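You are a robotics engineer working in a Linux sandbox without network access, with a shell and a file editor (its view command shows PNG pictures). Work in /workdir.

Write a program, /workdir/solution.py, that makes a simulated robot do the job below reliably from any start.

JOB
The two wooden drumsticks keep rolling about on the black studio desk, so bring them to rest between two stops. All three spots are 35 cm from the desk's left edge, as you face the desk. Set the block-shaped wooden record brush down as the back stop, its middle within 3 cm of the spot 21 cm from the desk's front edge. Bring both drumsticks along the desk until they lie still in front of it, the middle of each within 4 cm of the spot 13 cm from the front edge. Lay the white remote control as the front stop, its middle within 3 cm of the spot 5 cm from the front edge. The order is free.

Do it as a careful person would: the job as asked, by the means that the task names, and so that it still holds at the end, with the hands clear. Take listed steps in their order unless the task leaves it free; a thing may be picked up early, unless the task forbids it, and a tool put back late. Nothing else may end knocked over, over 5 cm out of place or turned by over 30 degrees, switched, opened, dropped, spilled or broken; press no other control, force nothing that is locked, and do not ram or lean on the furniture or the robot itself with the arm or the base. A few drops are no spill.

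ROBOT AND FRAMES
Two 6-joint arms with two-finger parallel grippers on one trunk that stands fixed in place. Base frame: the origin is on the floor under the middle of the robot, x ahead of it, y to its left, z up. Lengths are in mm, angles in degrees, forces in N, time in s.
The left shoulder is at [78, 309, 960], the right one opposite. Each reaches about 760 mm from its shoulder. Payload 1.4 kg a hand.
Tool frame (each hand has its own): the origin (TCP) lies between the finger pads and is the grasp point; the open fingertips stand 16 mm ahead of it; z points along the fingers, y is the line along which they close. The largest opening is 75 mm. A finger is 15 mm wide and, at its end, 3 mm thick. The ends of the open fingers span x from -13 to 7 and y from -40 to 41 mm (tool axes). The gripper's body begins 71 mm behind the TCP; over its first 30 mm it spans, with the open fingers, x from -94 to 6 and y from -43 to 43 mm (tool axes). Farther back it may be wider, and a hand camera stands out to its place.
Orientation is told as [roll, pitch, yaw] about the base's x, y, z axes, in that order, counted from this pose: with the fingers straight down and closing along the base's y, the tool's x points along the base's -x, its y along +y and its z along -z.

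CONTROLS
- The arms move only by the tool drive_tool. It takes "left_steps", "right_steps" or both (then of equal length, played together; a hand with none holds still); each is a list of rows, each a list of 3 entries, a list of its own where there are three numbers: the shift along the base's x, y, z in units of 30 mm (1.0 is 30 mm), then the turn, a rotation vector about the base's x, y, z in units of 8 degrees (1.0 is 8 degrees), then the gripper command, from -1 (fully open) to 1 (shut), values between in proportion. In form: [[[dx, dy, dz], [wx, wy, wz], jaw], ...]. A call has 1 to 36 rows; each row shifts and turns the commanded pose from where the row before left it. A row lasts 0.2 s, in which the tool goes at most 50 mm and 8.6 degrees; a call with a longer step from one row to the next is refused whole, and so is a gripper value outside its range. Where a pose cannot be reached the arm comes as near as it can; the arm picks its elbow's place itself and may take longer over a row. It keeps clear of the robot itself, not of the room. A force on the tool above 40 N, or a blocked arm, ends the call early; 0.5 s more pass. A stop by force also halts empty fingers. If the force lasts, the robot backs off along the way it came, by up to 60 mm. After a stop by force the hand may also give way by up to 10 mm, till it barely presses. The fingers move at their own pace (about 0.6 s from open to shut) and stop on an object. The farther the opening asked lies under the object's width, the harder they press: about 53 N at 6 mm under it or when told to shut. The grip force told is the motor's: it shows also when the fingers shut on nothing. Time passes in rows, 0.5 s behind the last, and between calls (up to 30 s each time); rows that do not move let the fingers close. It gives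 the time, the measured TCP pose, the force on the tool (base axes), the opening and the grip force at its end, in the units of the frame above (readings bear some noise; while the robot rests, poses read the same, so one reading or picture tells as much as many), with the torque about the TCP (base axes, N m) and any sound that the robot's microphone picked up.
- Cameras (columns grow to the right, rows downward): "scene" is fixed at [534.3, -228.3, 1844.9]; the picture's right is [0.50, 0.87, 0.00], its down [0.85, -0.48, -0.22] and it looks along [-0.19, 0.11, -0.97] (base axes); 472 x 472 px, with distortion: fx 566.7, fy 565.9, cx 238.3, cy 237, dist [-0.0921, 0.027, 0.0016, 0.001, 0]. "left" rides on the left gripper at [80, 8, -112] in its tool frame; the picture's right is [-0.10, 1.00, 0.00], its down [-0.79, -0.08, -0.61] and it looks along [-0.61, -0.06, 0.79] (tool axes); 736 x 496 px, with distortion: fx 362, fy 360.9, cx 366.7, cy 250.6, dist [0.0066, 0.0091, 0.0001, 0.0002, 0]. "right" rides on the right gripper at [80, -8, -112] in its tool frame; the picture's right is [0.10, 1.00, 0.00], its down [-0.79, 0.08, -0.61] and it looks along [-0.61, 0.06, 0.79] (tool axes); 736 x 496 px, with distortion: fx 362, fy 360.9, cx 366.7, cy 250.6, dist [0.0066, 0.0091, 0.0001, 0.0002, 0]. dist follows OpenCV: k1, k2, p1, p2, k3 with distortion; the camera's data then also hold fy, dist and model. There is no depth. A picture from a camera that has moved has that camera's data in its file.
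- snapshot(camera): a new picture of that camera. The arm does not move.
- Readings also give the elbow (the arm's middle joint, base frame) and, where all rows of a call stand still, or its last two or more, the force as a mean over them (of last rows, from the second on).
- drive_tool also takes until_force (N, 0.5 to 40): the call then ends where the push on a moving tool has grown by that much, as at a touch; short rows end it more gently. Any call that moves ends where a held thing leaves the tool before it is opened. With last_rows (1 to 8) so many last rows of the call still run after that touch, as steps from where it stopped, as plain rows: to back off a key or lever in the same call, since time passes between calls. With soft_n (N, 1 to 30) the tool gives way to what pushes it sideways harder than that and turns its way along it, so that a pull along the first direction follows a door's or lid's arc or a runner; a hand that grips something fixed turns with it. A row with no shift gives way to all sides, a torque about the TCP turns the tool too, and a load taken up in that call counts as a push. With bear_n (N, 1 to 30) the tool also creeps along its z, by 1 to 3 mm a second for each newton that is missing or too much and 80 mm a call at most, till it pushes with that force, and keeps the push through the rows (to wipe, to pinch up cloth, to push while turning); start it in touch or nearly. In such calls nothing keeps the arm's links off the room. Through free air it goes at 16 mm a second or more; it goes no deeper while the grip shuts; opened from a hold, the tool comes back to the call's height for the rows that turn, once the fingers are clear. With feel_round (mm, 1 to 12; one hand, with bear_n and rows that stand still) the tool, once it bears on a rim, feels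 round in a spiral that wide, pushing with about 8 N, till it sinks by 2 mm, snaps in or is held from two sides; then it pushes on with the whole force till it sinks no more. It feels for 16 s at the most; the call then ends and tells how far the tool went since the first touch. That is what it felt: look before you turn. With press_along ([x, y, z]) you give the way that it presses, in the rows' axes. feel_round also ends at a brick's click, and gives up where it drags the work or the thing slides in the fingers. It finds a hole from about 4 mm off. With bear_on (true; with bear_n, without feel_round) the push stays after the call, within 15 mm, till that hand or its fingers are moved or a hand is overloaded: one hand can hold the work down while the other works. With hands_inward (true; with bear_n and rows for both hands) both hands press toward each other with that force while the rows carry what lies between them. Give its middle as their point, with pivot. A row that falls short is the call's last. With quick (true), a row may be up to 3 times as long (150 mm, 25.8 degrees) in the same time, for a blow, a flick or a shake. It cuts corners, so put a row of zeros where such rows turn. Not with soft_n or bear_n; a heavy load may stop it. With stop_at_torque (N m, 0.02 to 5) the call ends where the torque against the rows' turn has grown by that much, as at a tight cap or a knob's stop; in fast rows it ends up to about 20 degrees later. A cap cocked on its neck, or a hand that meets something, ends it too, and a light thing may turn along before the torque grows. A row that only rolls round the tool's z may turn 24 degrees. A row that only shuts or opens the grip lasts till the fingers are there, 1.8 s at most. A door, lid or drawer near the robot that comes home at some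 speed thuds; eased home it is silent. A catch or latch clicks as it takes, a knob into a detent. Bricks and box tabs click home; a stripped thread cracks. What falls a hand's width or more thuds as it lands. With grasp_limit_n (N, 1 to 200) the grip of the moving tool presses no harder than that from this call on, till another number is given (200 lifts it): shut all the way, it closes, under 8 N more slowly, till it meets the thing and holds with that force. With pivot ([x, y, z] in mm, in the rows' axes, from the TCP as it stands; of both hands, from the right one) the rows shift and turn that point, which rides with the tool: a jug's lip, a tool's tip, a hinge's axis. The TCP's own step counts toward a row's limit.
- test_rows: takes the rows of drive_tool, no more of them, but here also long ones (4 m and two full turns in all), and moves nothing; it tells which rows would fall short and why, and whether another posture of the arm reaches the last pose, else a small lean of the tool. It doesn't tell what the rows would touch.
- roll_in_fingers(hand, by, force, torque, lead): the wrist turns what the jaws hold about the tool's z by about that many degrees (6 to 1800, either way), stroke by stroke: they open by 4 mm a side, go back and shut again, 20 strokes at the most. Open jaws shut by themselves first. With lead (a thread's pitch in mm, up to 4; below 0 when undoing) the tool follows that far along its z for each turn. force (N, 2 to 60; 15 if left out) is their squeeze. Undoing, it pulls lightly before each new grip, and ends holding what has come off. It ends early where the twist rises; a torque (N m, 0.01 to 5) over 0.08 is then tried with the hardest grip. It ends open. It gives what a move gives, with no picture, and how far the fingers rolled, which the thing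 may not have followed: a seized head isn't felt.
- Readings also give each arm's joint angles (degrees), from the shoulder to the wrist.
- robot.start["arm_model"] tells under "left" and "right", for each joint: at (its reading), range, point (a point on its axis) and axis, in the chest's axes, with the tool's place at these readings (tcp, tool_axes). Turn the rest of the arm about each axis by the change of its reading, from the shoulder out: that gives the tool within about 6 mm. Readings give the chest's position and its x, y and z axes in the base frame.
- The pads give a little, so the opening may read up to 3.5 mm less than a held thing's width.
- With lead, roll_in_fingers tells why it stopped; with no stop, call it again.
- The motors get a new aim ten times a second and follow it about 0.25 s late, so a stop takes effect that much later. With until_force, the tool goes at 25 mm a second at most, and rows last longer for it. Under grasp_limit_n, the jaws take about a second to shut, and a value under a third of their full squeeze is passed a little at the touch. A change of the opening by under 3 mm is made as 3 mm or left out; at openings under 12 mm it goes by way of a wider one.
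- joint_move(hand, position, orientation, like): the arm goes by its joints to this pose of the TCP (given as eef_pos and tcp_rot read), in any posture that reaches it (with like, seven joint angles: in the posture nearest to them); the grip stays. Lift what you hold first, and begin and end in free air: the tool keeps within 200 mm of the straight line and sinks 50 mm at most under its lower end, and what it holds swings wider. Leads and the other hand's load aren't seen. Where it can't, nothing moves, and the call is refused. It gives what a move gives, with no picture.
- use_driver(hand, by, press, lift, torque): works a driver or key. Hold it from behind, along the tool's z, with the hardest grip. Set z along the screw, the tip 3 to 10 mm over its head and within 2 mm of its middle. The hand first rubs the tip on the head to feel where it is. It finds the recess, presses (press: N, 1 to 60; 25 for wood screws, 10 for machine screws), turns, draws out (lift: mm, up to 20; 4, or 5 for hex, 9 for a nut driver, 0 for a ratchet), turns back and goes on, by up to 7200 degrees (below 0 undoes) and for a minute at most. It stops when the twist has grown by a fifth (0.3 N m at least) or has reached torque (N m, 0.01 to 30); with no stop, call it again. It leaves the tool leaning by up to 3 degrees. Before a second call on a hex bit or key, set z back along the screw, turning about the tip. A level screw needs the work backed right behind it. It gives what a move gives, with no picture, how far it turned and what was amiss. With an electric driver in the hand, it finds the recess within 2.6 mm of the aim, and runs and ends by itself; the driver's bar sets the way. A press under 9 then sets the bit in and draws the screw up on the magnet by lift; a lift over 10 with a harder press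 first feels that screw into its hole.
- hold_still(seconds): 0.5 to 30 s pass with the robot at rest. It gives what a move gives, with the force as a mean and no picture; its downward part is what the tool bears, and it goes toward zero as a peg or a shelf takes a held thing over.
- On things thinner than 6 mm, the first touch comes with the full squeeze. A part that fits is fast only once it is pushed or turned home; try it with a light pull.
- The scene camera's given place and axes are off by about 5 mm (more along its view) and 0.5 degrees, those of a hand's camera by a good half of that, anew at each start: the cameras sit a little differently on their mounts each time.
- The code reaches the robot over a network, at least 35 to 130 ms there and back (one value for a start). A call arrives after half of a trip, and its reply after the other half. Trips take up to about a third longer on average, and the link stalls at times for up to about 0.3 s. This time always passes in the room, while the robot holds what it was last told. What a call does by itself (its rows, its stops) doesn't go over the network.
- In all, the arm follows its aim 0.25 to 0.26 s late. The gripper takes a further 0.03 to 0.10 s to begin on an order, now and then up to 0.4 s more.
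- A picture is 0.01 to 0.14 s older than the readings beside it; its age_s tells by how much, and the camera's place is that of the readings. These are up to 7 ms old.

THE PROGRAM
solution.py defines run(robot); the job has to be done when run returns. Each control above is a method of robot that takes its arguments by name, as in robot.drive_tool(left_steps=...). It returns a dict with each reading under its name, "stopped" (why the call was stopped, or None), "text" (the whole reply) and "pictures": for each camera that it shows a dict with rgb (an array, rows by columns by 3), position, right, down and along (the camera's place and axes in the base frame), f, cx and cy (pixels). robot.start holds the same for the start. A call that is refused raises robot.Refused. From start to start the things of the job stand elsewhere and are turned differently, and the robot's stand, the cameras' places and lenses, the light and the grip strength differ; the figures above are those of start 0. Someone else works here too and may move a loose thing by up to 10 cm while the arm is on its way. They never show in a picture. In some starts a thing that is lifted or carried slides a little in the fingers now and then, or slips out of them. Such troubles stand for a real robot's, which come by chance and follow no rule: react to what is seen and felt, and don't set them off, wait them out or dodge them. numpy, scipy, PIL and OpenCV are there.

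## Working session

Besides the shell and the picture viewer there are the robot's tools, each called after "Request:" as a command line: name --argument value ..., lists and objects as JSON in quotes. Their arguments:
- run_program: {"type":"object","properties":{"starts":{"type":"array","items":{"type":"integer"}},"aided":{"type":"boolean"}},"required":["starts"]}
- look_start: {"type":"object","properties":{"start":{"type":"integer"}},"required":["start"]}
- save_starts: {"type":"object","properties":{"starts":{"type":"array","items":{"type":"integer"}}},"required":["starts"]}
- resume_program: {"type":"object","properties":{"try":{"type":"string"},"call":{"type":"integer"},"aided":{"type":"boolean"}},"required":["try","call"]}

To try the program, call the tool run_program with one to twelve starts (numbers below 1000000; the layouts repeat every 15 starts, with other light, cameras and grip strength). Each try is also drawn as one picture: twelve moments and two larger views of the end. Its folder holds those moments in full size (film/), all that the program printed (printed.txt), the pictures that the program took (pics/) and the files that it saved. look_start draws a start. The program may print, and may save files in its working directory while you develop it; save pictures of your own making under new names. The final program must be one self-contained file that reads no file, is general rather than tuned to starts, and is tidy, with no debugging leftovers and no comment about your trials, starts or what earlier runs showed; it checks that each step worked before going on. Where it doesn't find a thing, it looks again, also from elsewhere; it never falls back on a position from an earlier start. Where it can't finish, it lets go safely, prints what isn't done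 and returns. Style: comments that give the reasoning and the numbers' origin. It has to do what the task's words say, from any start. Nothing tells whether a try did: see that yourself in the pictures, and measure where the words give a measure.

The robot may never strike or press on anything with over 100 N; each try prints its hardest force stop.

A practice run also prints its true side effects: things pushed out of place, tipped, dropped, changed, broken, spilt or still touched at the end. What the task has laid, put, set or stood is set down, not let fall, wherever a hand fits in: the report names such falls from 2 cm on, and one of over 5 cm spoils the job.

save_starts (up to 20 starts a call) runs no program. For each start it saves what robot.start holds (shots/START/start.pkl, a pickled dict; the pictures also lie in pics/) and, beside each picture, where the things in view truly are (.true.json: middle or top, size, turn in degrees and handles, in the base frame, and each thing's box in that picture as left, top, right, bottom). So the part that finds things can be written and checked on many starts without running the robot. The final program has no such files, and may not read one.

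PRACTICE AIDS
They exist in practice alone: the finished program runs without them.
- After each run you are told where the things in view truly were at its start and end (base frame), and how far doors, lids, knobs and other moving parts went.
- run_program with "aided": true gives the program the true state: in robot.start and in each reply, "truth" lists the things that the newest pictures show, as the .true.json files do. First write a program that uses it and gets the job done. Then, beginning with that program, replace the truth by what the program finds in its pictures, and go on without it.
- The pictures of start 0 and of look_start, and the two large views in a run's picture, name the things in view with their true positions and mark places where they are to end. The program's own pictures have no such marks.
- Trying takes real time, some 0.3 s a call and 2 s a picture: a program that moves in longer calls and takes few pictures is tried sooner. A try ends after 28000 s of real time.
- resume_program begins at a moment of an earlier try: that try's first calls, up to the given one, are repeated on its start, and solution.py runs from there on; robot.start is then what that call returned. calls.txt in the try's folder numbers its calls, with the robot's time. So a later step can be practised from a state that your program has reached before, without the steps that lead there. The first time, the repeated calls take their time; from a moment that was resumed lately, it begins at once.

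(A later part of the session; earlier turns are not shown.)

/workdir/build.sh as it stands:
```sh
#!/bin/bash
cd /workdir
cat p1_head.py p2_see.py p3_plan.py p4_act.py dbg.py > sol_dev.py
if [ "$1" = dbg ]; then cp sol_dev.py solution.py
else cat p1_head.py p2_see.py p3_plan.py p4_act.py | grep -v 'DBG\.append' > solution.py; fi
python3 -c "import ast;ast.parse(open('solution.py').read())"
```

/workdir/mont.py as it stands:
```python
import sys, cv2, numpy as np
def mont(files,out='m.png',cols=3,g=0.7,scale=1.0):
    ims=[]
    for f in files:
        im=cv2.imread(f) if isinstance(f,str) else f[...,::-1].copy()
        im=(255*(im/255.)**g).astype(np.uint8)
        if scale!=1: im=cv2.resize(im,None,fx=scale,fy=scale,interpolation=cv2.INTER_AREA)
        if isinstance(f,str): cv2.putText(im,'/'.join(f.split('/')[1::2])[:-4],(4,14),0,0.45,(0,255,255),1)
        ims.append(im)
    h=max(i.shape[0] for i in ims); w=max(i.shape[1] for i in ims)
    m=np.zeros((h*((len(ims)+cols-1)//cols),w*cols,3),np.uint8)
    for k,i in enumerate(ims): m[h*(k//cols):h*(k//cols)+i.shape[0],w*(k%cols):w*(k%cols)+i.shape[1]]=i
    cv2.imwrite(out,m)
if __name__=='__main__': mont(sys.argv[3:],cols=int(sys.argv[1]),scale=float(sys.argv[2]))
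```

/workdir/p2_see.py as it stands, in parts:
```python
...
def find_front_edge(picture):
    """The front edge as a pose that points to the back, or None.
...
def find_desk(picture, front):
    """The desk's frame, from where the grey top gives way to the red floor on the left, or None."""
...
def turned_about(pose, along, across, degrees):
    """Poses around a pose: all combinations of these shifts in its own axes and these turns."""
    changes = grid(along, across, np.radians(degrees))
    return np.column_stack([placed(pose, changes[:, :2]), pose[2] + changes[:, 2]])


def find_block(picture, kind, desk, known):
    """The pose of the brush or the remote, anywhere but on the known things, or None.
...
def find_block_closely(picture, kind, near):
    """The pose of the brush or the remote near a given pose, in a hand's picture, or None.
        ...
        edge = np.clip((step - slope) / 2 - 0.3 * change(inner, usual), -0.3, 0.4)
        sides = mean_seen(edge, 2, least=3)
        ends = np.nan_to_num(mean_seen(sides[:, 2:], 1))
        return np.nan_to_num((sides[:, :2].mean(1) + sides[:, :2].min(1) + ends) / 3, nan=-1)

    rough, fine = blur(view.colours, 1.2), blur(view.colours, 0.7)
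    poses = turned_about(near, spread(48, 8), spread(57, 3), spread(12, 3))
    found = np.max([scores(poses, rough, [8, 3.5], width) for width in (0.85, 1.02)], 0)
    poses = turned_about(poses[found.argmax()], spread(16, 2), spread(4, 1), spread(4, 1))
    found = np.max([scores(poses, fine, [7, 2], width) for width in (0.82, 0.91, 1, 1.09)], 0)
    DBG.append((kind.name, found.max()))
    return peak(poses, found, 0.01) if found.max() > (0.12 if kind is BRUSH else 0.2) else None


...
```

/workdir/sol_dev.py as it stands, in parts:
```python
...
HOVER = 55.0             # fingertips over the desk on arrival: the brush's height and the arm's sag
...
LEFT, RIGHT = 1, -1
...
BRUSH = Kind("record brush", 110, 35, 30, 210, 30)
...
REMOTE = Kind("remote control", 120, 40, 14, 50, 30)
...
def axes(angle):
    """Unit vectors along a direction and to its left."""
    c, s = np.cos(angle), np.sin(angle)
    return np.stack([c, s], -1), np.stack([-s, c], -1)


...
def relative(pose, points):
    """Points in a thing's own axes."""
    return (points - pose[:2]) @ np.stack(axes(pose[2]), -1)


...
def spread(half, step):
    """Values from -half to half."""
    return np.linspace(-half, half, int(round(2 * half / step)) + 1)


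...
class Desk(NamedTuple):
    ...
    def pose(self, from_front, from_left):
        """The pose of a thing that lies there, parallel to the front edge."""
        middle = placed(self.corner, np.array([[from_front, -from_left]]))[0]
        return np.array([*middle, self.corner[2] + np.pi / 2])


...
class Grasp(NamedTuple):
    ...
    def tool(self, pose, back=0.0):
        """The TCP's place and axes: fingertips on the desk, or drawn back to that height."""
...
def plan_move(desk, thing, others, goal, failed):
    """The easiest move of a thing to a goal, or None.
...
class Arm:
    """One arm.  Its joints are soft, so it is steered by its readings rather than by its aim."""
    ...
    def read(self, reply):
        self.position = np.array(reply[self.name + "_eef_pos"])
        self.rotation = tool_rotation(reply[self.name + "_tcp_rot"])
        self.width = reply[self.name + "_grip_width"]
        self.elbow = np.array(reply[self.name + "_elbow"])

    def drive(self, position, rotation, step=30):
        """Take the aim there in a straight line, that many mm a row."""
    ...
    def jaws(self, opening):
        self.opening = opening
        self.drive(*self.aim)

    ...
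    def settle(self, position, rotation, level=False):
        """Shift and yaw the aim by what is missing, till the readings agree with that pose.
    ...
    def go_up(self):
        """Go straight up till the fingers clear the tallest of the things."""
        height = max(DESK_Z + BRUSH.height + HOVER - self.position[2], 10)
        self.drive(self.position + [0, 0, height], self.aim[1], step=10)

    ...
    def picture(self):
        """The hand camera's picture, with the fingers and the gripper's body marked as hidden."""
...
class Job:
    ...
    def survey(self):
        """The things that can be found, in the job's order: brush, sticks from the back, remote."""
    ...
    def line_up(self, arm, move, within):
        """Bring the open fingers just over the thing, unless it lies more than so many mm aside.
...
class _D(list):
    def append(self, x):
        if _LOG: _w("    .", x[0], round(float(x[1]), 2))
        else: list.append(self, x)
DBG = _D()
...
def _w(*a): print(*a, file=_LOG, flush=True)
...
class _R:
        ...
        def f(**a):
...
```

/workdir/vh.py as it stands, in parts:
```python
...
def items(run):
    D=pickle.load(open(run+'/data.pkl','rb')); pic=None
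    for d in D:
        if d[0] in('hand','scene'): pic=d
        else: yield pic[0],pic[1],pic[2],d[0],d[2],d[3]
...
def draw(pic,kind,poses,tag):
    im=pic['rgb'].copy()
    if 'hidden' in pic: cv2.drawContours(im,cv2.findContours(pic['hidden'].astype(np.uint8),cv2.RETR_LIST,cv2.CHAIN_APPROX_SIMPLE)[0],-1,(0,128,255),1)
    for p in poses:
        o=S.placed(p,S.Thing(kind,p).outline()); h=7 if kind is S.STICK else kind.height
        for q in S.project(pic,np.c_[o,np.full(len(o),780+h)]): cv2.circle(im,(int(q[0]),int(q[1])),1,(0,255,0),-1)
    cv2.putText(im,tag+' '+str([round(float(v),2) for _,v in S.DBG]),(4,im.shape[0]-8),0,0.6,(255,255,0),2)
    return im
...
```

View /workdir/m.png

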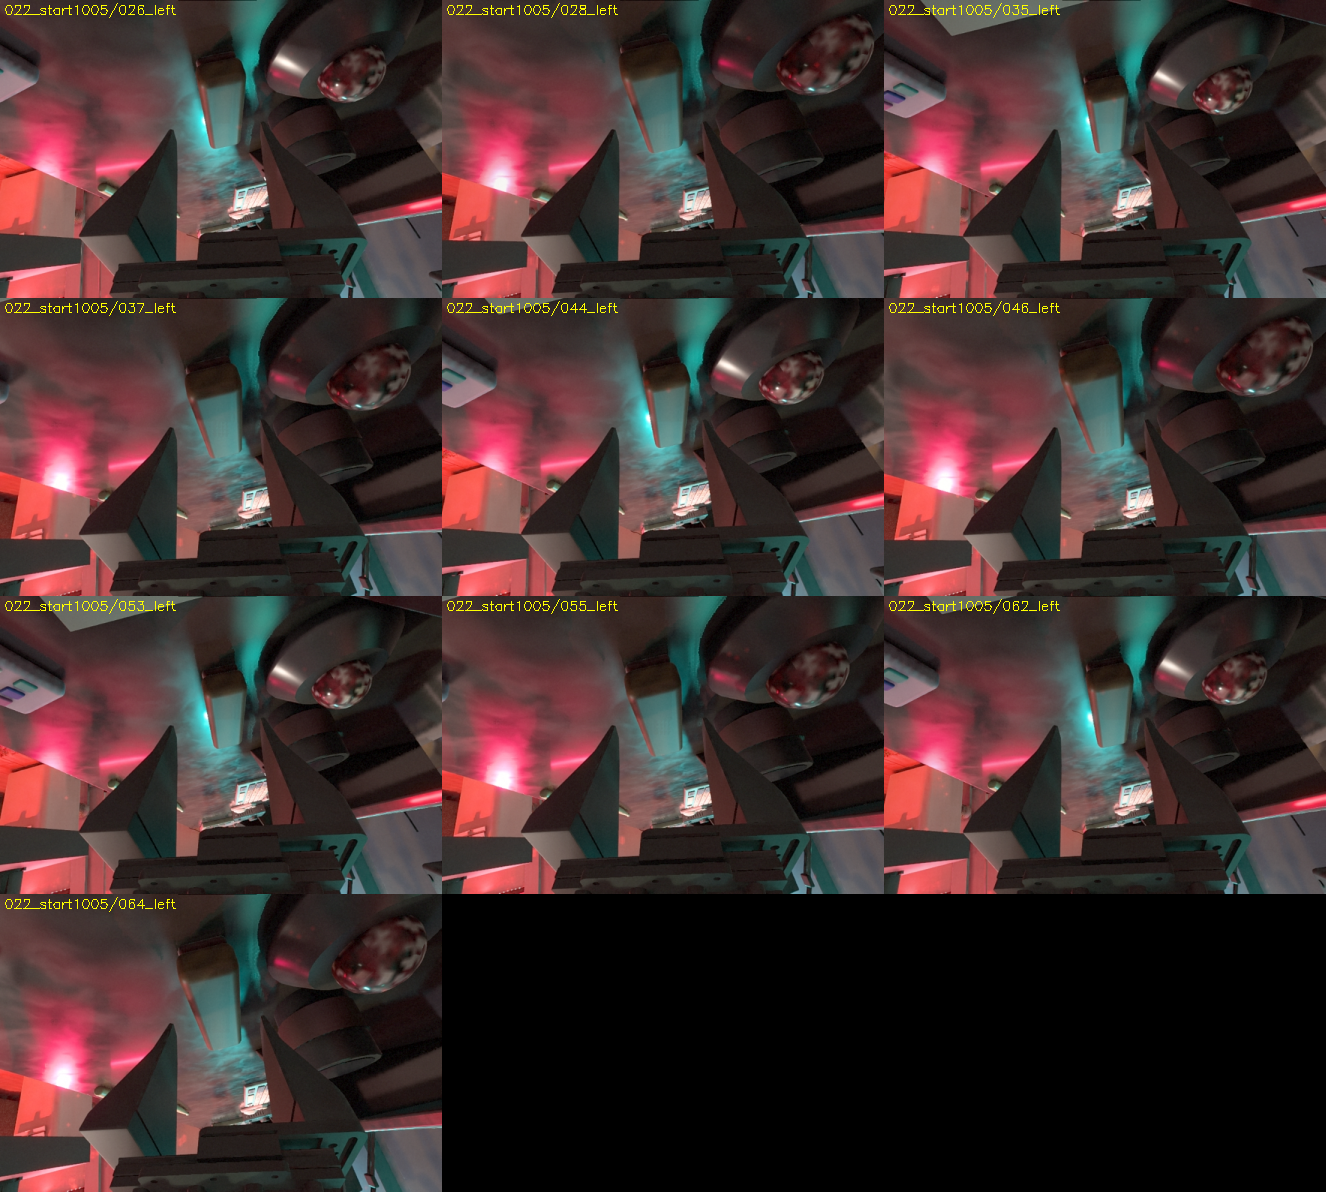

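```bash
cd /workdir && ./build.sh dbg
```

```text
(no output)
```

Request:
run_program --starts '[1005]' --aided true

```text
start 1005: the program ran to its end; ended at 234 s after 149 calls; force stops 0; side effects: none; picture: runs/023_start1005/film.png
truly, at the start (base frame, mm): velvet brush middle [530.0, 21.0, 795.0], turned -90.0 degrees; studio desk top [490.0, -520.0, 780.0], turned -90.0 degrees; drumstick middle [430.0, -293.0, 787.0], turned -90.0 degrees; drumstick middle [385.0, -293.0, 787.0], turned -90.0 degrees; remote control middle [414.0, 173.0, 787.0], turned -160.0 degrees; remote control pink key middle [417.0, 131.0, 794.0], slid to -0.0 (shut 0.0, open 1.0); remote control brightness two key middle [411.0, 148.0, 794.0], slid to -0.0 (shut 0.0, open 1.0); remote control brightness five key middle [405.0, 165.0, 794.0], slid to -0.0 (shut 0.0, open 1.0); remote control blue key middle [428.0, 135.0, 794.0], slid to -0.0 (shut 0.0, open 1.0); remote control brightness one key middle [422.0, 152.0, 794.0], slid to -0.0 (shut 0.0, open 1.0); remote control brightness four key middle [415.0, 169.0, 794.0], slid to -0.0 (shut 0.0, open 1.0); remote control teal key middle [439.0, 139.0, 794.0], slid to -0.0 (shut 0.0, open 1.0); remote control white key middle [432.0, 156.0, 794.0], slid to -0.0 (shut 0.0, open 1.0); remote control brightness three key middle [426.0, 173.0, 794.0], slid to -0.0 (shut 0.0, open 1.0); music keyboard lowest d sharp key middle [415.0, -192.0, 649.0], turned to -0.0 degrees (shut 0.0, open 4.0); music keyboard lowest d key middle [376.0, -180.0, 643.0], turned to -0.0 degrees (shut 0.0, open 4.0)
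truly, at the end (base frame, mm): velvet brush middle [551.0, -48.0, 795.0], turned -90.0 degrees; studio desk top [490.0, -520.0, 780.0], turned -90.0 degrees; drumstick middle [498.0, -53.0, 787.0], turned -90.0 degrees; drumstick middle [461.0, -53.0, 787.0], turned -89.0 degrees; remote control middle [399.0, -56.0, 787.0], turned -179.0 degrees; music keyboard low g key middle [376.0, -415.0, 643.0], turned to -0.0 degrees (shut 0.0, open 4.0); music keyboard low a key middle [376.0, -439.0, 643.0], turned to -0.0 degrees (shut 0.0, open 4.0); music keyboard low d key middle [376.0, -345.0, 643.0], turned to -0.0 degrees (shut 0.0, open 4.0); music keyboard low f key middle [383.0, -390.0, 643.0], turned to -0.0 degrees (shut 0.0, open 4.0); music keyboard low e key middle [383.0, -370.0, 643.0], turned to -0.0 degrees (shut 0.0, open 4.0); music keyboard low b key middle [383.0, -464.0, 643.0], turned to -0.0 degrees (shut 0.0, open 4.0); music keyboard low c key middle [383.0, -320.0, 643.0], turned to -0.0 degrees (shut 0.0, open 4.0); music keyboard middle c key middle [383.0, -484.0, 643.0], turned to -0.0 degrees (shut 0.0, open 4.0); music keyboard middle d key middle [376.0, -509.0, 643.0], turned to -0.0 degrees (shut 0.0, open 4.0); music keyboard low f sharp key middle [415.0, -404.0, 649.0], turned to -0.0 degrees (shut 0.0, open 4.0); music keyboard lowest b key middle [383.0, -299.0, 643.0], turned to -0.0 degrees (shut 0.0, open 4.0)
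truly, parts that move: remote control pink key slides from 0 (shut) to 1 (open) mm: -0 at the start, -0 to -0 on the way, -0 at the end; remote control brightness two key slides from 0 (shut) to 1 (open) mm: -0 at the start, -0 to -0 on the way, -0 at the end; remote control brightness five key slides from 0 (shut) to 1 (open) mm: -0 at the start, -0 to -0 on the way, -0 at the end; remote control blue key slides from 0 (shut) to 1 (open) mm: -0 at the start, -0 to -0 on the way, -0 at the end; remote control brightness one key slides from 0 (shut) to 1 (open) mm: -0 at the start, -0 to -0 on the way, -0 at the end; remote control brightness four key slides from 0 (shut) to 1 (open) mm: -0 at the start, -0 to -0 on the way, -0 at the end; remote control teal key slides from 0 (shut) to 1 (open) mm: -0 at the start, -0 to -0 on the way, -0 at the end; remote control white key slides from 0 (shut) to 1 (open) mm: -0 at the start, -0 to -0 on the way, -0 at the end
Done: record brush 12 mm from its spot.
Done: drumstick 16 mm from its spot.
Done: drumstick 21 mm from its spot.
Done: remote control 4 mm from its spot.
```

```bash
cd /workdir && sed -n 1,75p runs/023_start1005/log.txt | cut -c1-190; python3 vh.py 023
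```

```text
  #1 t3 l [164.7 361.8 998.2] lag [-0.3  1.8 -1.8] [ 0.3  0.3 -0. ] w 75.0 F [2 0 0]
  #2 t5 r [ 166.4 -399.9  998.3] lag [ 1.4  0.1 -1.7] [-0.4  0.1 -0.1] w 75.0 F [ 2 -1  0]
  #3 snap1 scene velv[530, 21, 795]90 drum[430, -293, 787]90 drum[385, -293, 787]90 remo[414, 173, 787]20
    . front 864.29
    . left 0.39
    . remote control 0.39
    . remote control 0.39
DESK (347.8,294.1,-0.3)
  #4 snap2 scene velv[530, 21, 795]90 drum[430, -293, 787]90 drum[385, -293, 787]90 remo[414, 173, 787]20
    . remote control 0.39
    . record brush 0.4
    . stick 447.86
    . stick 414.63
    . stick 97.59
SURVEY (347.8,294.1,-0.3) reco(524.7,18.1,89.7) drum(421.0,-296.9,89.2) drum(375.1,-296.3,89.3) remo(409.9,173.4,109.1)
  #5 t15 l [408.5 174.5 853.5] lag [-1.4  1.1  2.5] [-0.3 -0.2  0.4] w 63.6 F [-6  5  0]
  #6 snap3 left velv[530, 21, 795]90 drum[430, -293, 787]90 drum[385, -293, 787]90 remo[414, 173, 787]20
    . remote control 0.4
  CLOSE (-22.7,1.6,-1.5)
  #7 t17 l [415.3 160.8 823.1] lag [ 1.8 -0.2  5.6] [-0.6 -0.5  0.6] w 63.6 F [-1  0  1]
  #8 t18 l [412.2 161.6 820. ] lag [ 1.2 -0.5  5. ] [-0.3 -0.3  0.5] w 63.6 F [ 4 -1  1]
  #9 snap4 left velv[530, 21, 795]90 drum[430, -293, 787]90 drum[385, -293, 787]90 remo[414, 173, 787]20
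    . remote control 0.4
  CLOSE (-10.6,0.6,-0.2)
  #10 t20 l [409.5 163.6 858.2] lag [-2.7  2.  -6.8] [0.3 0.9 0.4] w 63.6 F [ 1  0 -2]
  #11 t23 l [163.6 362.4 998.2] lag [-1.4  2.4 -1.8] [ 0.3  0.4 -0.1] w 63.6 F [ 0 -1 -3]
  #12 snap5 scene velv[530, 21, 795]90 drum[430, -293, 787]90 drum[385, -293, 787]90 remo[414, 173, 787]20
    . remote control 0.39
    . record brush 0.41
    . stick 448.97
    . stick 414.97
    . stick 94.29
SURVEY (347.8,294.1,-0.3) reco(524.6,17.7,89.4) drum(421.0,-296.9,89.2) drum(375.1,-296.3,89.3) remo(410.0,172.8,109.1)
  #13 snap6 scene velv[530, 21, 795]90 drum[430, -293, 787]90 drum[385, -293, 787]90 remo[414, 173, 787]20
    . remote control 0.39
    . record brush 0.4
    . stick 452.99
    . stick 403.42
    . stick 90.7
SURVEY (349.5,294.1,-0.3) reco(526.5,17.6,89.7) drum(422.7,-296.2,89.4) drum(376.6,-296.3,89.4) remo(411.5,173.5,109.3)
MOVE ('record brush', array([ -1.,   0., -32.,   0.,   0.]), ['(526.5,17.6,89.7)', '(550.5,-57.1,89.7)'], 0.0, None)
  #14 t32 r [528.2 -20.8 856.7] lag [ 1.9 -4.   4.4] [-0.2 -0.5 -0.7] w 59.3 F [-12  -5  -1]
  #15 snap7 right velv[530, 21, 795]90 drum[430, -293, 787]90 drum[385, -293, 787]90 remo[414, 173, 787]20
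    . record brush 0.24
  CLOSE (4.2,-0.8,4.7)
  #16 t34 r [529.4  -2.8 837.2] lag [ 2.2 -1.6  4.3] [ 0.  -0.5 -0.5] w 59.3 F [7 2 0]
  #17 snap8 right velv[530, 21, 795]90 drum[430, -293, 787]90 drum[385, -293, 787]90 remo[414, 173, 787]20
    . record brush 0.17
  CLOSE (4.2,-1.1,-2.7)
  #18 t35 r [523.9  -5.6 821. ] lag [ -3.   -1.9 -11.9] [-0.6  1.3  0.4] w 59.3 F [ 8  5 -2]
  #19 t36 r [528.8  -4.  839.8] lag [-2.3 -0.5 -6.2] [-0.   0.3  0.5] w 59.3 F [-8 -4 -2]
  #20 t38 r [530.3  17.7 813.8] lag [-0.4  0.6  5.4] [ 0.6 -0.1  0.4] w 59.3 F [-13  -8   1]
  #21 t39 r [528.8  16.8 801.2] lag [-0.4  0.6  2. ] [0.5 0.2 0.3] w 59.3 F [4 1 2]
  #22 t40 r [531.   18.1 797.2] lag [1.8 1.9 8.9] [ 0.8 -0.4  0.3] w 59.1 F [3 1 2]
  #23 t41 r [529.1  17.  799.2] lag [-0.1  0.8  1. ] [0.5 0.1 0.3] w 59.3 F [-12  -7   0]
  touch 1.9
  #24 t43 r [530.4  17.2 801.6] lag [1.2 1.  3.4] [ 0.2 -0.2  0.1] w 34.6 F [-7 -4  0]
  #25 t44 r [526.6  17.5 805.3] lag [-0.6 -1.2 -4.5] [-0.1  0.4  0. ] w 34.6 F [-2 -1 -2]
  #26 t45 r [528.9  19.4 816.3] lag [ 0.3 -1.   0.2] [0.1 0.  0. ] w 34.6 F [-13  -8  -1]
  #27 snap9 scene velv[529, 24, 810]88/t1 drum[430, -293, 787]90 drum[385, -293, 787]90 remo[414, 173, 787]20
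    . remote control 0.39
    . stick 76.42
  WATCH (526.5,17.6,89.7) -> (526.5,17.6,89.7)
  #28 t49 r [550.1 -52.6 802. ] lag [ -2.    1.4 -11. ] [-0.6  0.7 -0.3] w 34.6 F [ 4  2 -1]
  #29 t50 r [549.2 -56.3 810. ] lag [ -4.6  -0.4 -12. ] [-0.9  1.1 -0.4] w 34.6 F [-8 -2 -2]
  #30 t50 r [554.6 -54.9 823.7] lag [-1.4  0.1 -0.5] [-0.5  0.1 -0.2] w 34.6 F [-12  -3   0]
  #31 t51 r [551.8 -55.6 812.7] lag [-2.7 -0.5 -4.2] [-0.7  0.6 -0.1] w 34.6 F [1 0 0]
  #32 snap10 scene velv[550, -49, 807]89/t2 drum[430, -293, 787]90 drum[385, -293, 787]90 remo[414, 173, 787]20
    . remote control 0.4
    . stick 71.83
  WATCH (550.5,-57.1,89.7) -> (550.5,-57.1,89.7)
  #33 t53 r [553.2 -54.7 807. ] lag [-1.8 -0.2 -1.4] [-0.5  0.2  0.1] w 34.6 F [-12  -3  -1]
  #34 t54 r [556.1 -53.9 800.6] lag [1.1 0.6 7. ] [-0.3 -0.3  0.1] w 34.6 F [-3 -1  1]
  #35 t56 r [555.1 -54.3 804.2] lag [ 0.1  0.2 -0.8] [-0.4 -0.   0. ] w 34.6 F [-7 -1  0]
  touch 5.0
```

View /workdir/m.png

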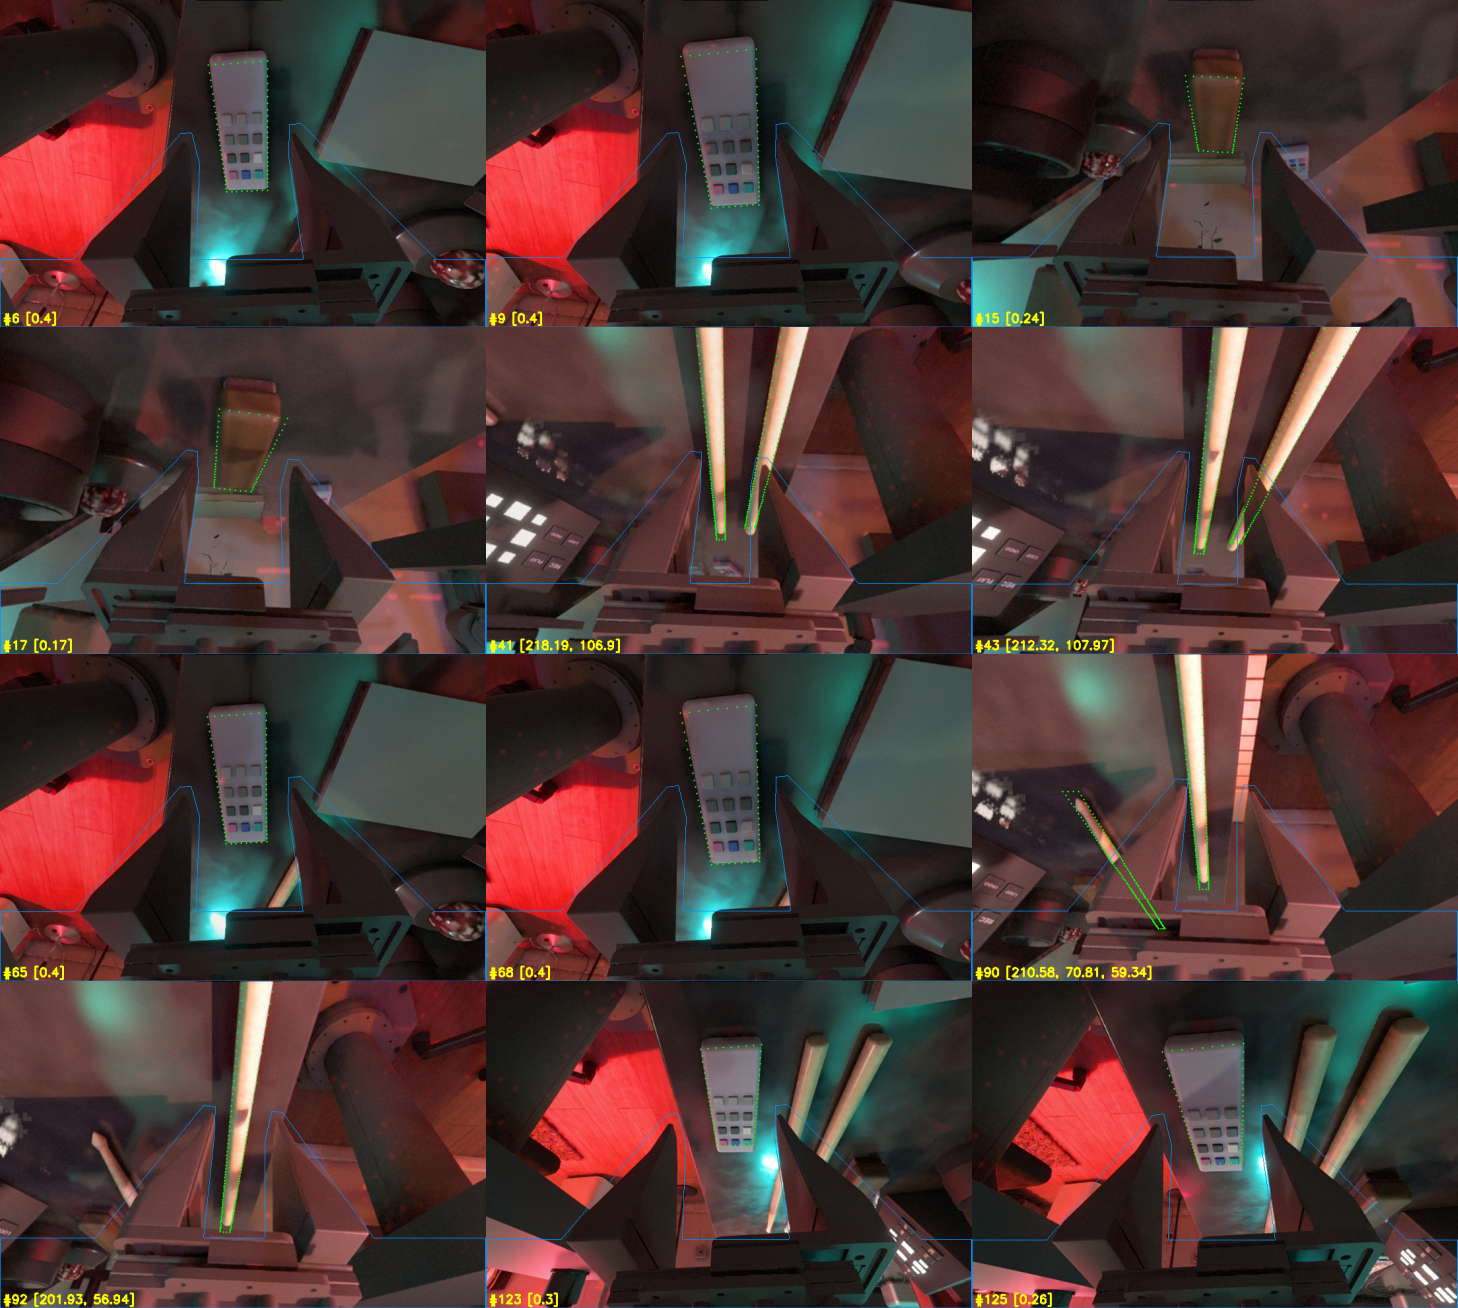

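```bash
cd /workdir && cat > off.py <<'EOF'
# offline replay of a clean run's pictures
import json,sys,glob,numpy as np,cv2,sol_dev as S
from scipy.spatial.transform import Rotation
from vh import draw
from mont import mont
def load(f):
    p=json.load(open(f[:-4]+'.json')); p['rgb']=cv2.imread(f)[...,::-1].copy(); return p
def tcp(p,cam):
    s=1 if cam=='left' else -1
    C=np.array([[-0.10*s,1,0],[-0.79,-0.08*s,-0.61],[-0.61,-0.06*s,0.79]])
    R=Rotation.align_vectors([p['right'],p['down'],p['along']],C)[0]
    return np.array(p['position'])-R.apply([80,8*s,-112]),R
def hand(f,width):
    p=load(f); cam='left' if 'left' in f else 'right'
    a=S.Arm.__new__(S.Arm); a.position,a.rotation=tcp(p,cam); a.width=width; a.name=cam
    class R: 
        def snapshot(s,camera): return {'pictures':{camera:p}}
    a.robot=R(); return a.picture(),a
if __name__=='__main__':
    P='runs/022_start1005/pics/'
    sc=load(P+'023_scene.png'); desk=S.find_desk(sc,S.find_front_edge(sc)); b=S.find_block(sc,S.BRUSH,desk,[]); print(b)
    ims=[]
    for n in (26,28,35,37,44,46,53,55,62,64):
        p,a=hand(P+f'{n:03d}_left.png',59); S.DBG.clear()
        r=S.find_block_closely(p,S.BRUSH,b); print(n,a.position.round(1),None if r is None else (r-b)*[1,1,57.3],S.DBG)
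        ims.append(draw(p,S.BRUSH,[] if r is None else [r],str(n))[:330,200:560])
    mont(ims,cols=4,scale=1.0,g=0.8)
EOF
python3 off.py
```

```text
[563.3  57.4   1.6]
26 [553.5  93.8 861.2] [ 10.4 -36.5  -2.1] [('record brush', np.float64(0.23637101255616969))]
28 [562.7  64.9 844.6] [  6.4 -39.6  -3.1] [('record brush', np.float64(0.2539140879459876))]
35 [552.6 114.6 863. ] [ 10.4 -37.   -2.1] [('record brush', np.float64(0.24189042372989344))]
37 [562.   81.8 842.7] [  6.1 -53.   -3.2] [('record brush', np.float64(0.22030132223470825))]
44 [550.6 102.9 862.1] [ 10.7 -37.4  -2.2] [('record brush', np.float64(0.23700314476856021))]
46 [564.   66.7 842.8] [  6.1 -30.9  -3.6] [('record brush', np.float64(0.20765058620031226))]
53 [550.6 114.4 862.6] [ 10.4 -36.6  -2.1] [('record brush', np.float64(0.23764732654721962))]
55 [563.6  82.3 842.7] [ 58.6 -11.   -4.9] [('record brush', np.float64(0.1971337526913872))]
62 [550.5 102.9 860.5] [ 10.8 -35.4  -2.2] [('record brush', np.float64(0.24612228543625767))]
64 [563.3  68.5 843. ] [ 60.8 -19.9  -0.1] [('record brush', np.float64(0.16632452527517264))]
```

View /workdir/m.png

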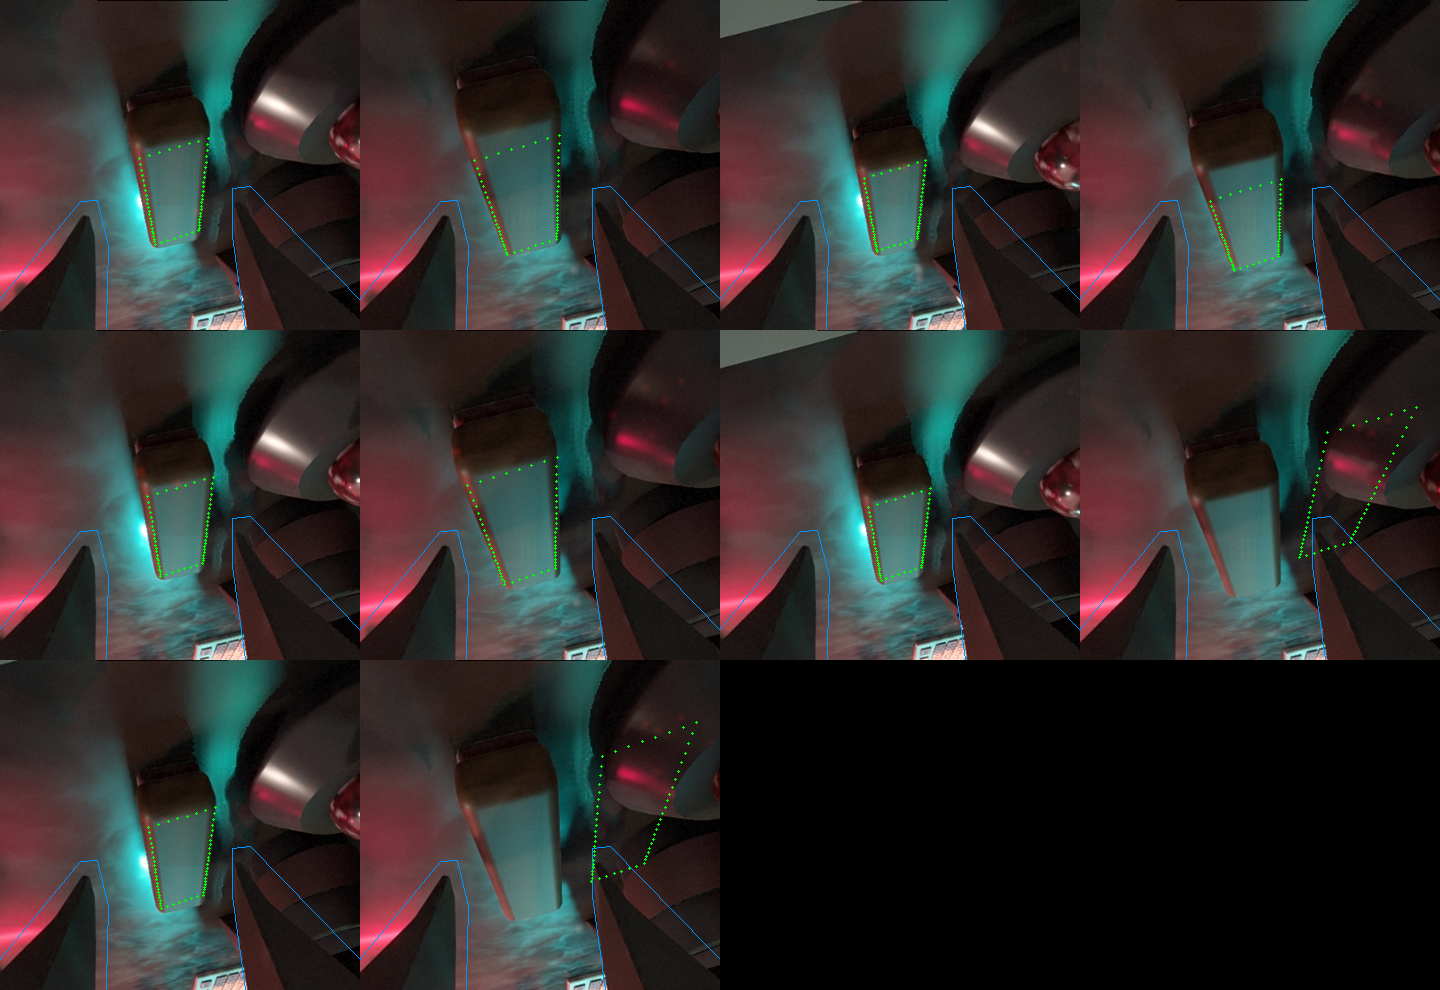

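```bash
cd /workdir && cat > t_close.py <<'EOF'
import pickle,glob,numpy as np,sol_dev as S,off
from vh import items
cases=[]
for run in sorted(glob.glob('runs/0[12]*')):
    if run<'runs/011': continue
    try: its=list(items(run))
    except Exception: continue
    for cam,n,pic,fn,a,r in its:
        if fn=='find_block_closely': cases.append((run[5:]+'#%d'%n,pic,a[0][0],np.array(a[1]),r))
P='runs/022_start1005/pics/'
sc=off.load(P+'023_scene.png'); desk=S.find_desk(sc,S.find_front_edge(sc)); b=S.find_block(sc,S.BRUSH,desk,[])
for n1,n2 in ((26,28),(35,37),(44,46),(53,55),(62,64)):
    p,a=off.hand(P+f'{n1:03d}_left.png',59); r=S.find_block_closely(p,S.BRUSH,b); cases.append((f'1005#{n1}',p,S.BRUSH.name,b,r))
    e=b+(r-b)*[1,.5,1]
    p,a=off.hand(P+f'{n2:03d}_left.png',59); r=S.find_block_closely(p,S.BRUSH,e); cases.append((f'1005#{n2}',p,S.BRUSH.name,e,r))
    print(n2,(r-e)*[1,1,57.3],S.DBG[-1])
pickle.dump(cases,open('close_cases.pkl','wb'))
print(len(cases),sum(c[2]==S.BRUSH.name for c in cases))
EOF
python3 t_close.py
```

```text
28 [56.9 -5.8  2.4] ('record brush', np.float64(0.19404366797200878))
37 [53.1 42.9  5.9] ('record brush', np.float64(0.1780132589837142))
46 [54.1 -1.5  5.2] ('record brush', np.float64(0.17334113971170326))
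55 [56.  13.4  4.6] ('record brush', np.float64(0.21906396697238917))
64 [55.3 -2.3  3.6] ('record brush', np.float64(0.18210424283909668))
234 102
```

```bash
cd /workdir && cat > t_close2.py <<'EOF'
import pickle,sys,numpy as np,inspect,sol_dev as S
from multiprocessing import Pool
cases=pickle.load(open('close_cases.pkl','rb'))
src=inspect.getsource(S.find_block_closely)
def variant(k):
    s=src.replace("    poses = turned_about(poses[found.argmax()], spread(16, 2)", f"    found -= np.abs(relative(near, poses[:, :2])[:, 1]) * {k}\n    poses = turned_about(poses[found.argmax()], spread(16, 2)")
    g=dict(S.__dict__); exec(s,g); return g['find_block_closely']
V=[variant(k) for k in (0,0.001,0.002,0.003)]
def one(i):
    name,pic,kn,near,r=cases[i]; kind=S.BRUSH if kn==S.BRUSH.name else S.REMOTE; out=[]
    for f in V:
        S.DBG.clear(); p=f(pic,kind,near); out.append((None if p is None else S.relative(near,p[:2])[1],S.DBG[-1][1]))
    # the same with the thing 30 mm from where it is expected
    base=V[2](pic,kind,near); sh=[]
    if base is not None:
        for d in (-30,30):
            n2=near.copy(); n2[:2]=base[:2]+d*S.axes(near[2])[1]
            sh.append([ (lambda p: np.nan if p is None else S.relative(base,p[:2])[1])(f(pic,kind,n2)) for f in V])
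    return name,kn,out,sh
if __name__=='__main__':
    R=Pool(8).map(one,range(len(cases)))
    for name,kn,out,sh in R:
        a=[np.nan if o[0] is None else o[0] for o in out]
        if not np.ptp(a)<2 or abs(a[0])>25: print(name,kn,[(round(float(x),1),round(float(o[1]),2)) for x,o in zip(a,out)])
    for kn in (S.BRUSH.name,S.REMOTE.name):
        sh=np.array([s for r in R if r[1]==kn for s in r[3]])
        print(kn,len(sh),'shifted: wrong',(np.abs(sh)>5).sum(0),'none',np.isnan(sh).sum(0))
        print('scores',np.percentile([r[2][2][1] for r in R if r[1]==kn],[0,2,5,25,50]).round(2))
EOF
nproc; time OMP_NUM_THREADS=1 python3 t_close2.py
```

```text
2
Still running in the background as job /tmp/bash_jobs.1000/e5682159b44c (pid 6611).
```

```bash
cat /tmp/bash_jobs.1000/e5682159b44c/stdout /tmp/bash_jobs.1000/e5682159b44c/stderr
```

```text
2
011_start128#13 record brush [(-44.0, 0.37), (-44.0, 0.37), (-44.0, 0.37), (-44.0, 0.37)]
011_start130#13 record brush [(nan, 0.11), (33.7, 0.13), (33.7, 0.13), (33.7, 0.13)]
013_start192#14 record brush [(-55.0, 0.16), (-55.0, 0.16), (nan, 0.02), (nan, 0.02)]
013_start192#19 record brush [(-29.8, 0.32), (-29.8, 0.32), (-29.8, 0.32), (-29.8, 0.32)]
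013_start192#24 record brush [(-26.1, 0.2), (-26.1, 0.2), (-26.1, 0.2), (-26.1, 0.2)]
013_start192#38 record brush [(-36.4, 0.16), (-13.5, 0.13), (-13.3, 0.13), (-13.3, 0.13)]
013_start192#43 record brush [(-18.0, 0.14), (-18.0, 0.14), (-18.0, 0.14), (-11.4, 0.12)]
1005#28 record brush [(-56.9, 0.19), (4.0, 0.25), (4.0, 0.25), (4.0, 0.25)]
1005#37 record brush [(-53.4, 0.18), (4.5, 0.21), (4.5, 0.21), (4.5, 0.21)]
1005#46 record brush [(-54.1, 0.17), (5.0, 0.21), (5.0, 0.21), (5.0, 0.21)]
1005#55 record brush [(-56.1, 0.22), (5.2, 0.17), (5.2, 0.17), (5.2, 0.17)]
1005#64 record brush [(-55.3, 0.18), (5.0, 0.22), (5.0, 0.22), (5.0, 0.22)]
record brush 202 shifted: wrong [ 9 11 10 11] none [4 3 4 5]
scores [0.  0.1 0.2 0.2 0.3]
remote control 264 shifted: wrong [0 0 0 0] none [2 1 2 2]
scores [0.2 0.3 0.3 0.4 0.4]

real	10m17.639s
user	18m33.173s
sys	1m21.977s
```

```bash
cd /workdir && python3 - <<'EOF'
s=open('p2_see.py').read()
a="""    poses = turned_about(poses[found.argmax()], spread(16, 2), spread(4, 1), spread(4, 1))
"""
b="""    # Under glare the clutter beside the brush scores as well as it does: the nearer match wins.
    found -= np.abs(relative(near, poses[:, :2])[:, 1]) / 800
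"""
assert s.count(a)==1
open('p2_see.py','w').write(s.replace(a,b+a))
EOF
./build.sh dbg; python3 - <<'EOF'
import pickle,numpy as np,sol_dev as S
from vh import draw
from mont import mont
cases=pickle.load(open('/workdir/close_cases.pkl','rb')); ims=[]
for name,pic,kn,near,r in cases:
    if kn==S.BRUSH.name and ('start192' in name and name.startswith('013') or name=='011_start130#13'):
        S.DBG.clear(); p=S.find_block_closely(pic,S.BRUSH,near)
        print(name, None if p is None else S.relative(near,p[:2]).round(1))
        ims.append(draw(pic,S.BRUSH,[] if p is None else [p],name[4:]))
mont(ims,cols=4,scale=0.5,g=0.7)
EOF
```

```text
011_start130#13 [-3.4 33.7]
013_start192#14 [ 45.8 -55. ]
013_start192#19 [ 45.6 -29.8]
013_start192#24 [ 37.5 -26.1]
013_start192#29 [ 32.5 -24.2]
013_start192#32 [30. -6.]
013_start192#38 [ 45.5 -13.5]
013_start192#43 [ 38.7 -18. ]
013_start192#48 [ 8.2 -4.2]
013_start192#50 [-0.   2.1]
013_start192#61 [ 9.5 -6.3]
013_start192#64 [-0.1  3.6]
013_start192#78 [15.  -5.8]
013_start192#81 [-0.1  2. ]
```

View /workdir/m.png

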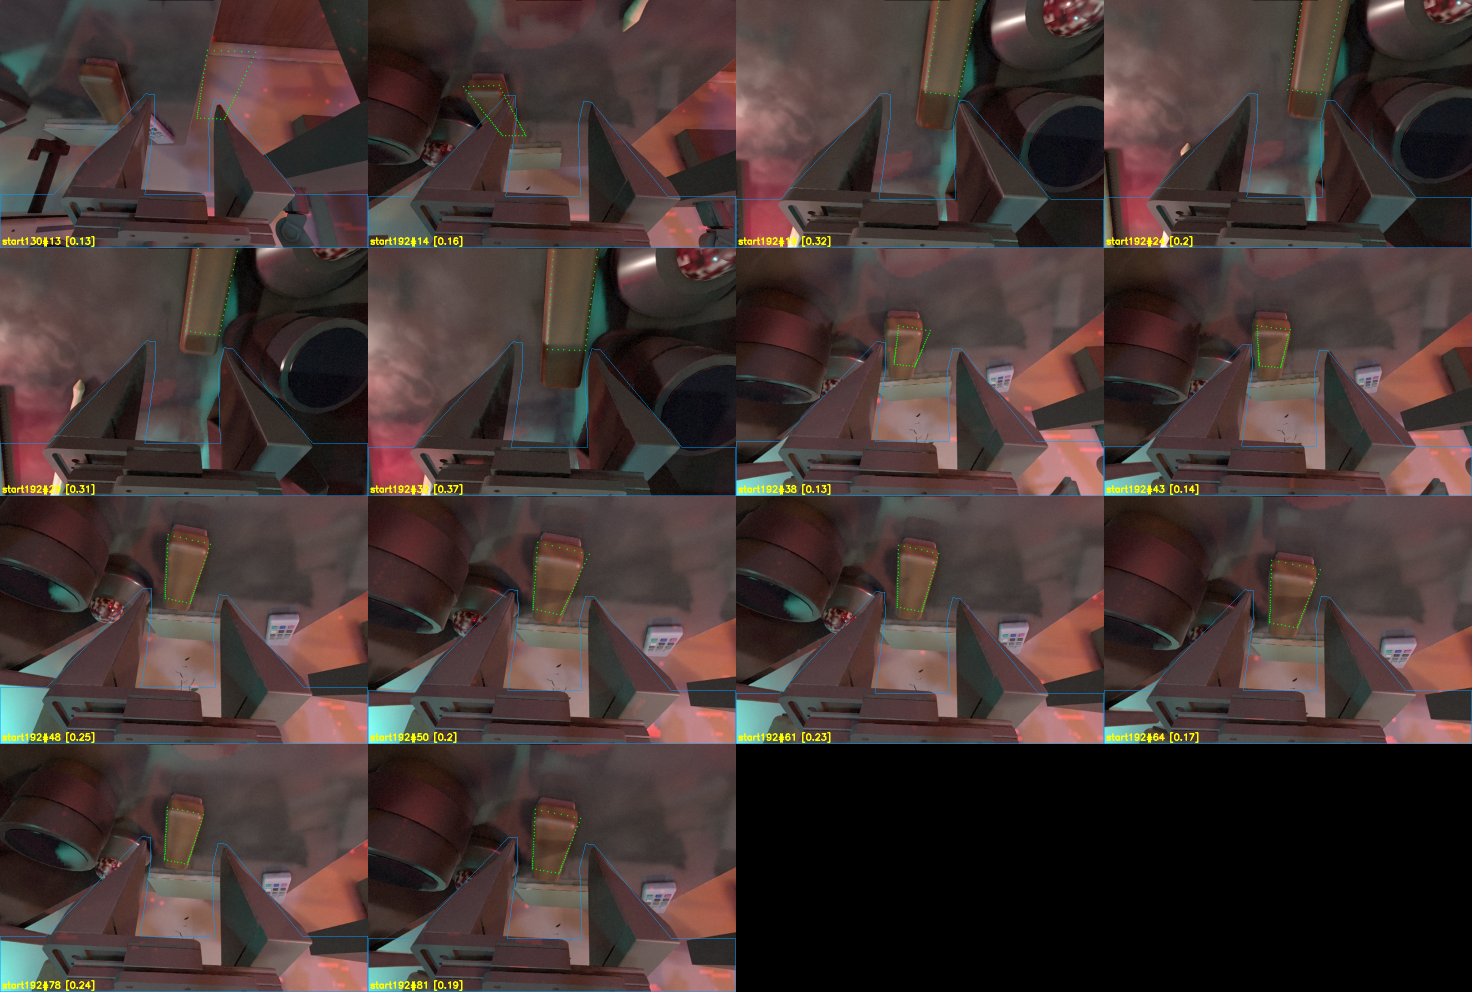

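```bash
cd /workdir; grep -h "^MOVE" runs/0[12]*/log.txt | sed -E "s/MOVE \('([a-z ]+)'.*\], ([0-9.]+), (.*)\)/\1 over=\2 for=\3/" | sort | uniq -c; python3 - <<'EOF'
import glob,re,numpy as np
for f in sorted(glob.glob('/workdir/runs/0[12]*/log.txt')):
    cur=None; last={}; mx={}; notes=[]
    for l in open(f):
        m=re.match(r"MOVE \('([a-z ]+)'",l)
        if m: cur=m.group(1)
        for k,x,y,z in re.findall(r"(velv|drum|remo)\[(-?\d+), (-?\d+), (-?\d+)\]",l):
            mx[k]=max(mx.get(k,0),int(z)-{'velv':795,'drum':787,'remo':787}[k])
    print(f.split('/')[-2][:3]+f.split('start')[1][:-8],*[f"{k[0]}{v}" for k,v in mx.items()],end=' | ')
EOF
```

```text
     36 MOVE None
     90 drumstick over=0.0 for=None
      4 record brush over=0.0 for='record brush'
     58 record brush over=0.0 for=None
      6 remote control over=0.0 for='drumstick'
     45 remote control over=0.0 for=None
010120 v18 d0 r17 | 010121 v17 d1 r17 | 010122 v18 d2 r16 | 010123 v16 d2 r17 | 010124 v12 d2 r14 | 010125 v10 d2 r18 | 010126 v16 d1 r19 | 010127 v22 d1 r19 | 011128 v19 d1 r18 | 011129 v17 d0 r16 | 011130 v14 d1 r14 | 011131 v19 d1 r18 | 011132 v13 d0 r13 | 011133 v16 d1 r17 | 011134 v15 d1 r14 | 011138 v16 d1 r18 | 011140 v18 d1 r15 | 011141 v18 d1 r18 | 012155 v19 d2 r17 | 012156 v20 d2 r18 | 012157 v22 d2 r17 | 013171 v22 d2 r19 | 013172 v17 d2 r18 | 013176 v18 d4 r17 | 013187 v18 d2 r16 | 013190 v20 d2 r14 | 013192 v18 d7 r18 | 014192 v15 d1 r14 | 020214 v15 d2 r18 | 020248 v15 d2 r17 | 020266 v19 d5 r14 | 020280 v19 d4 r18 | 020289 v13 d2 r13 | 021301 v15 d2 r18 | 021308 v15 d2 r17 | 0231005 v15 d4 r17 | 
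```

```bash
cd /workdir && cat > pre_touch.py <<'EOF'

_gauge = Job.gauge
def _pre(self):
    _gauge(self)
    things = self.survey(); rear, front = things[1], things[2]
    arm = self.arms[RIGHT]
    move = plan_move(self.desk, front, [things[0], rear, things[3]], front.pose, [])
    arm = self.arms[move.grasp.side]
    offset = self.line_up(arm, move, 35)
    g = move.grasp
    arm.drive(*g.tool(front.pose + offset, HOVER)); arm.jaws(0)
    p = front.pose + offset + [-19, 0, 0]
    arm.settle(*g.tool(p, 25)); arm.settle(*g.tool(p, 5))
    gap = abs(relative(rear.pose, front.pose[:2])[1]) - 14
    pos, rot = g.tool(p + [gap + 9 + 10, 0, 0], 5)
    arm.drive(pos, rot, step=3)
    arm.drive(pos - [12, 0, 0], rot, step=5)
    arm.go_up(); arm.jaws(75)
    _w("PRELUDE DONE")
Job.gauge = _pre
EOF
cat sol_dev.py pre_touch.py > solution.py
```

```text
(no output)
```

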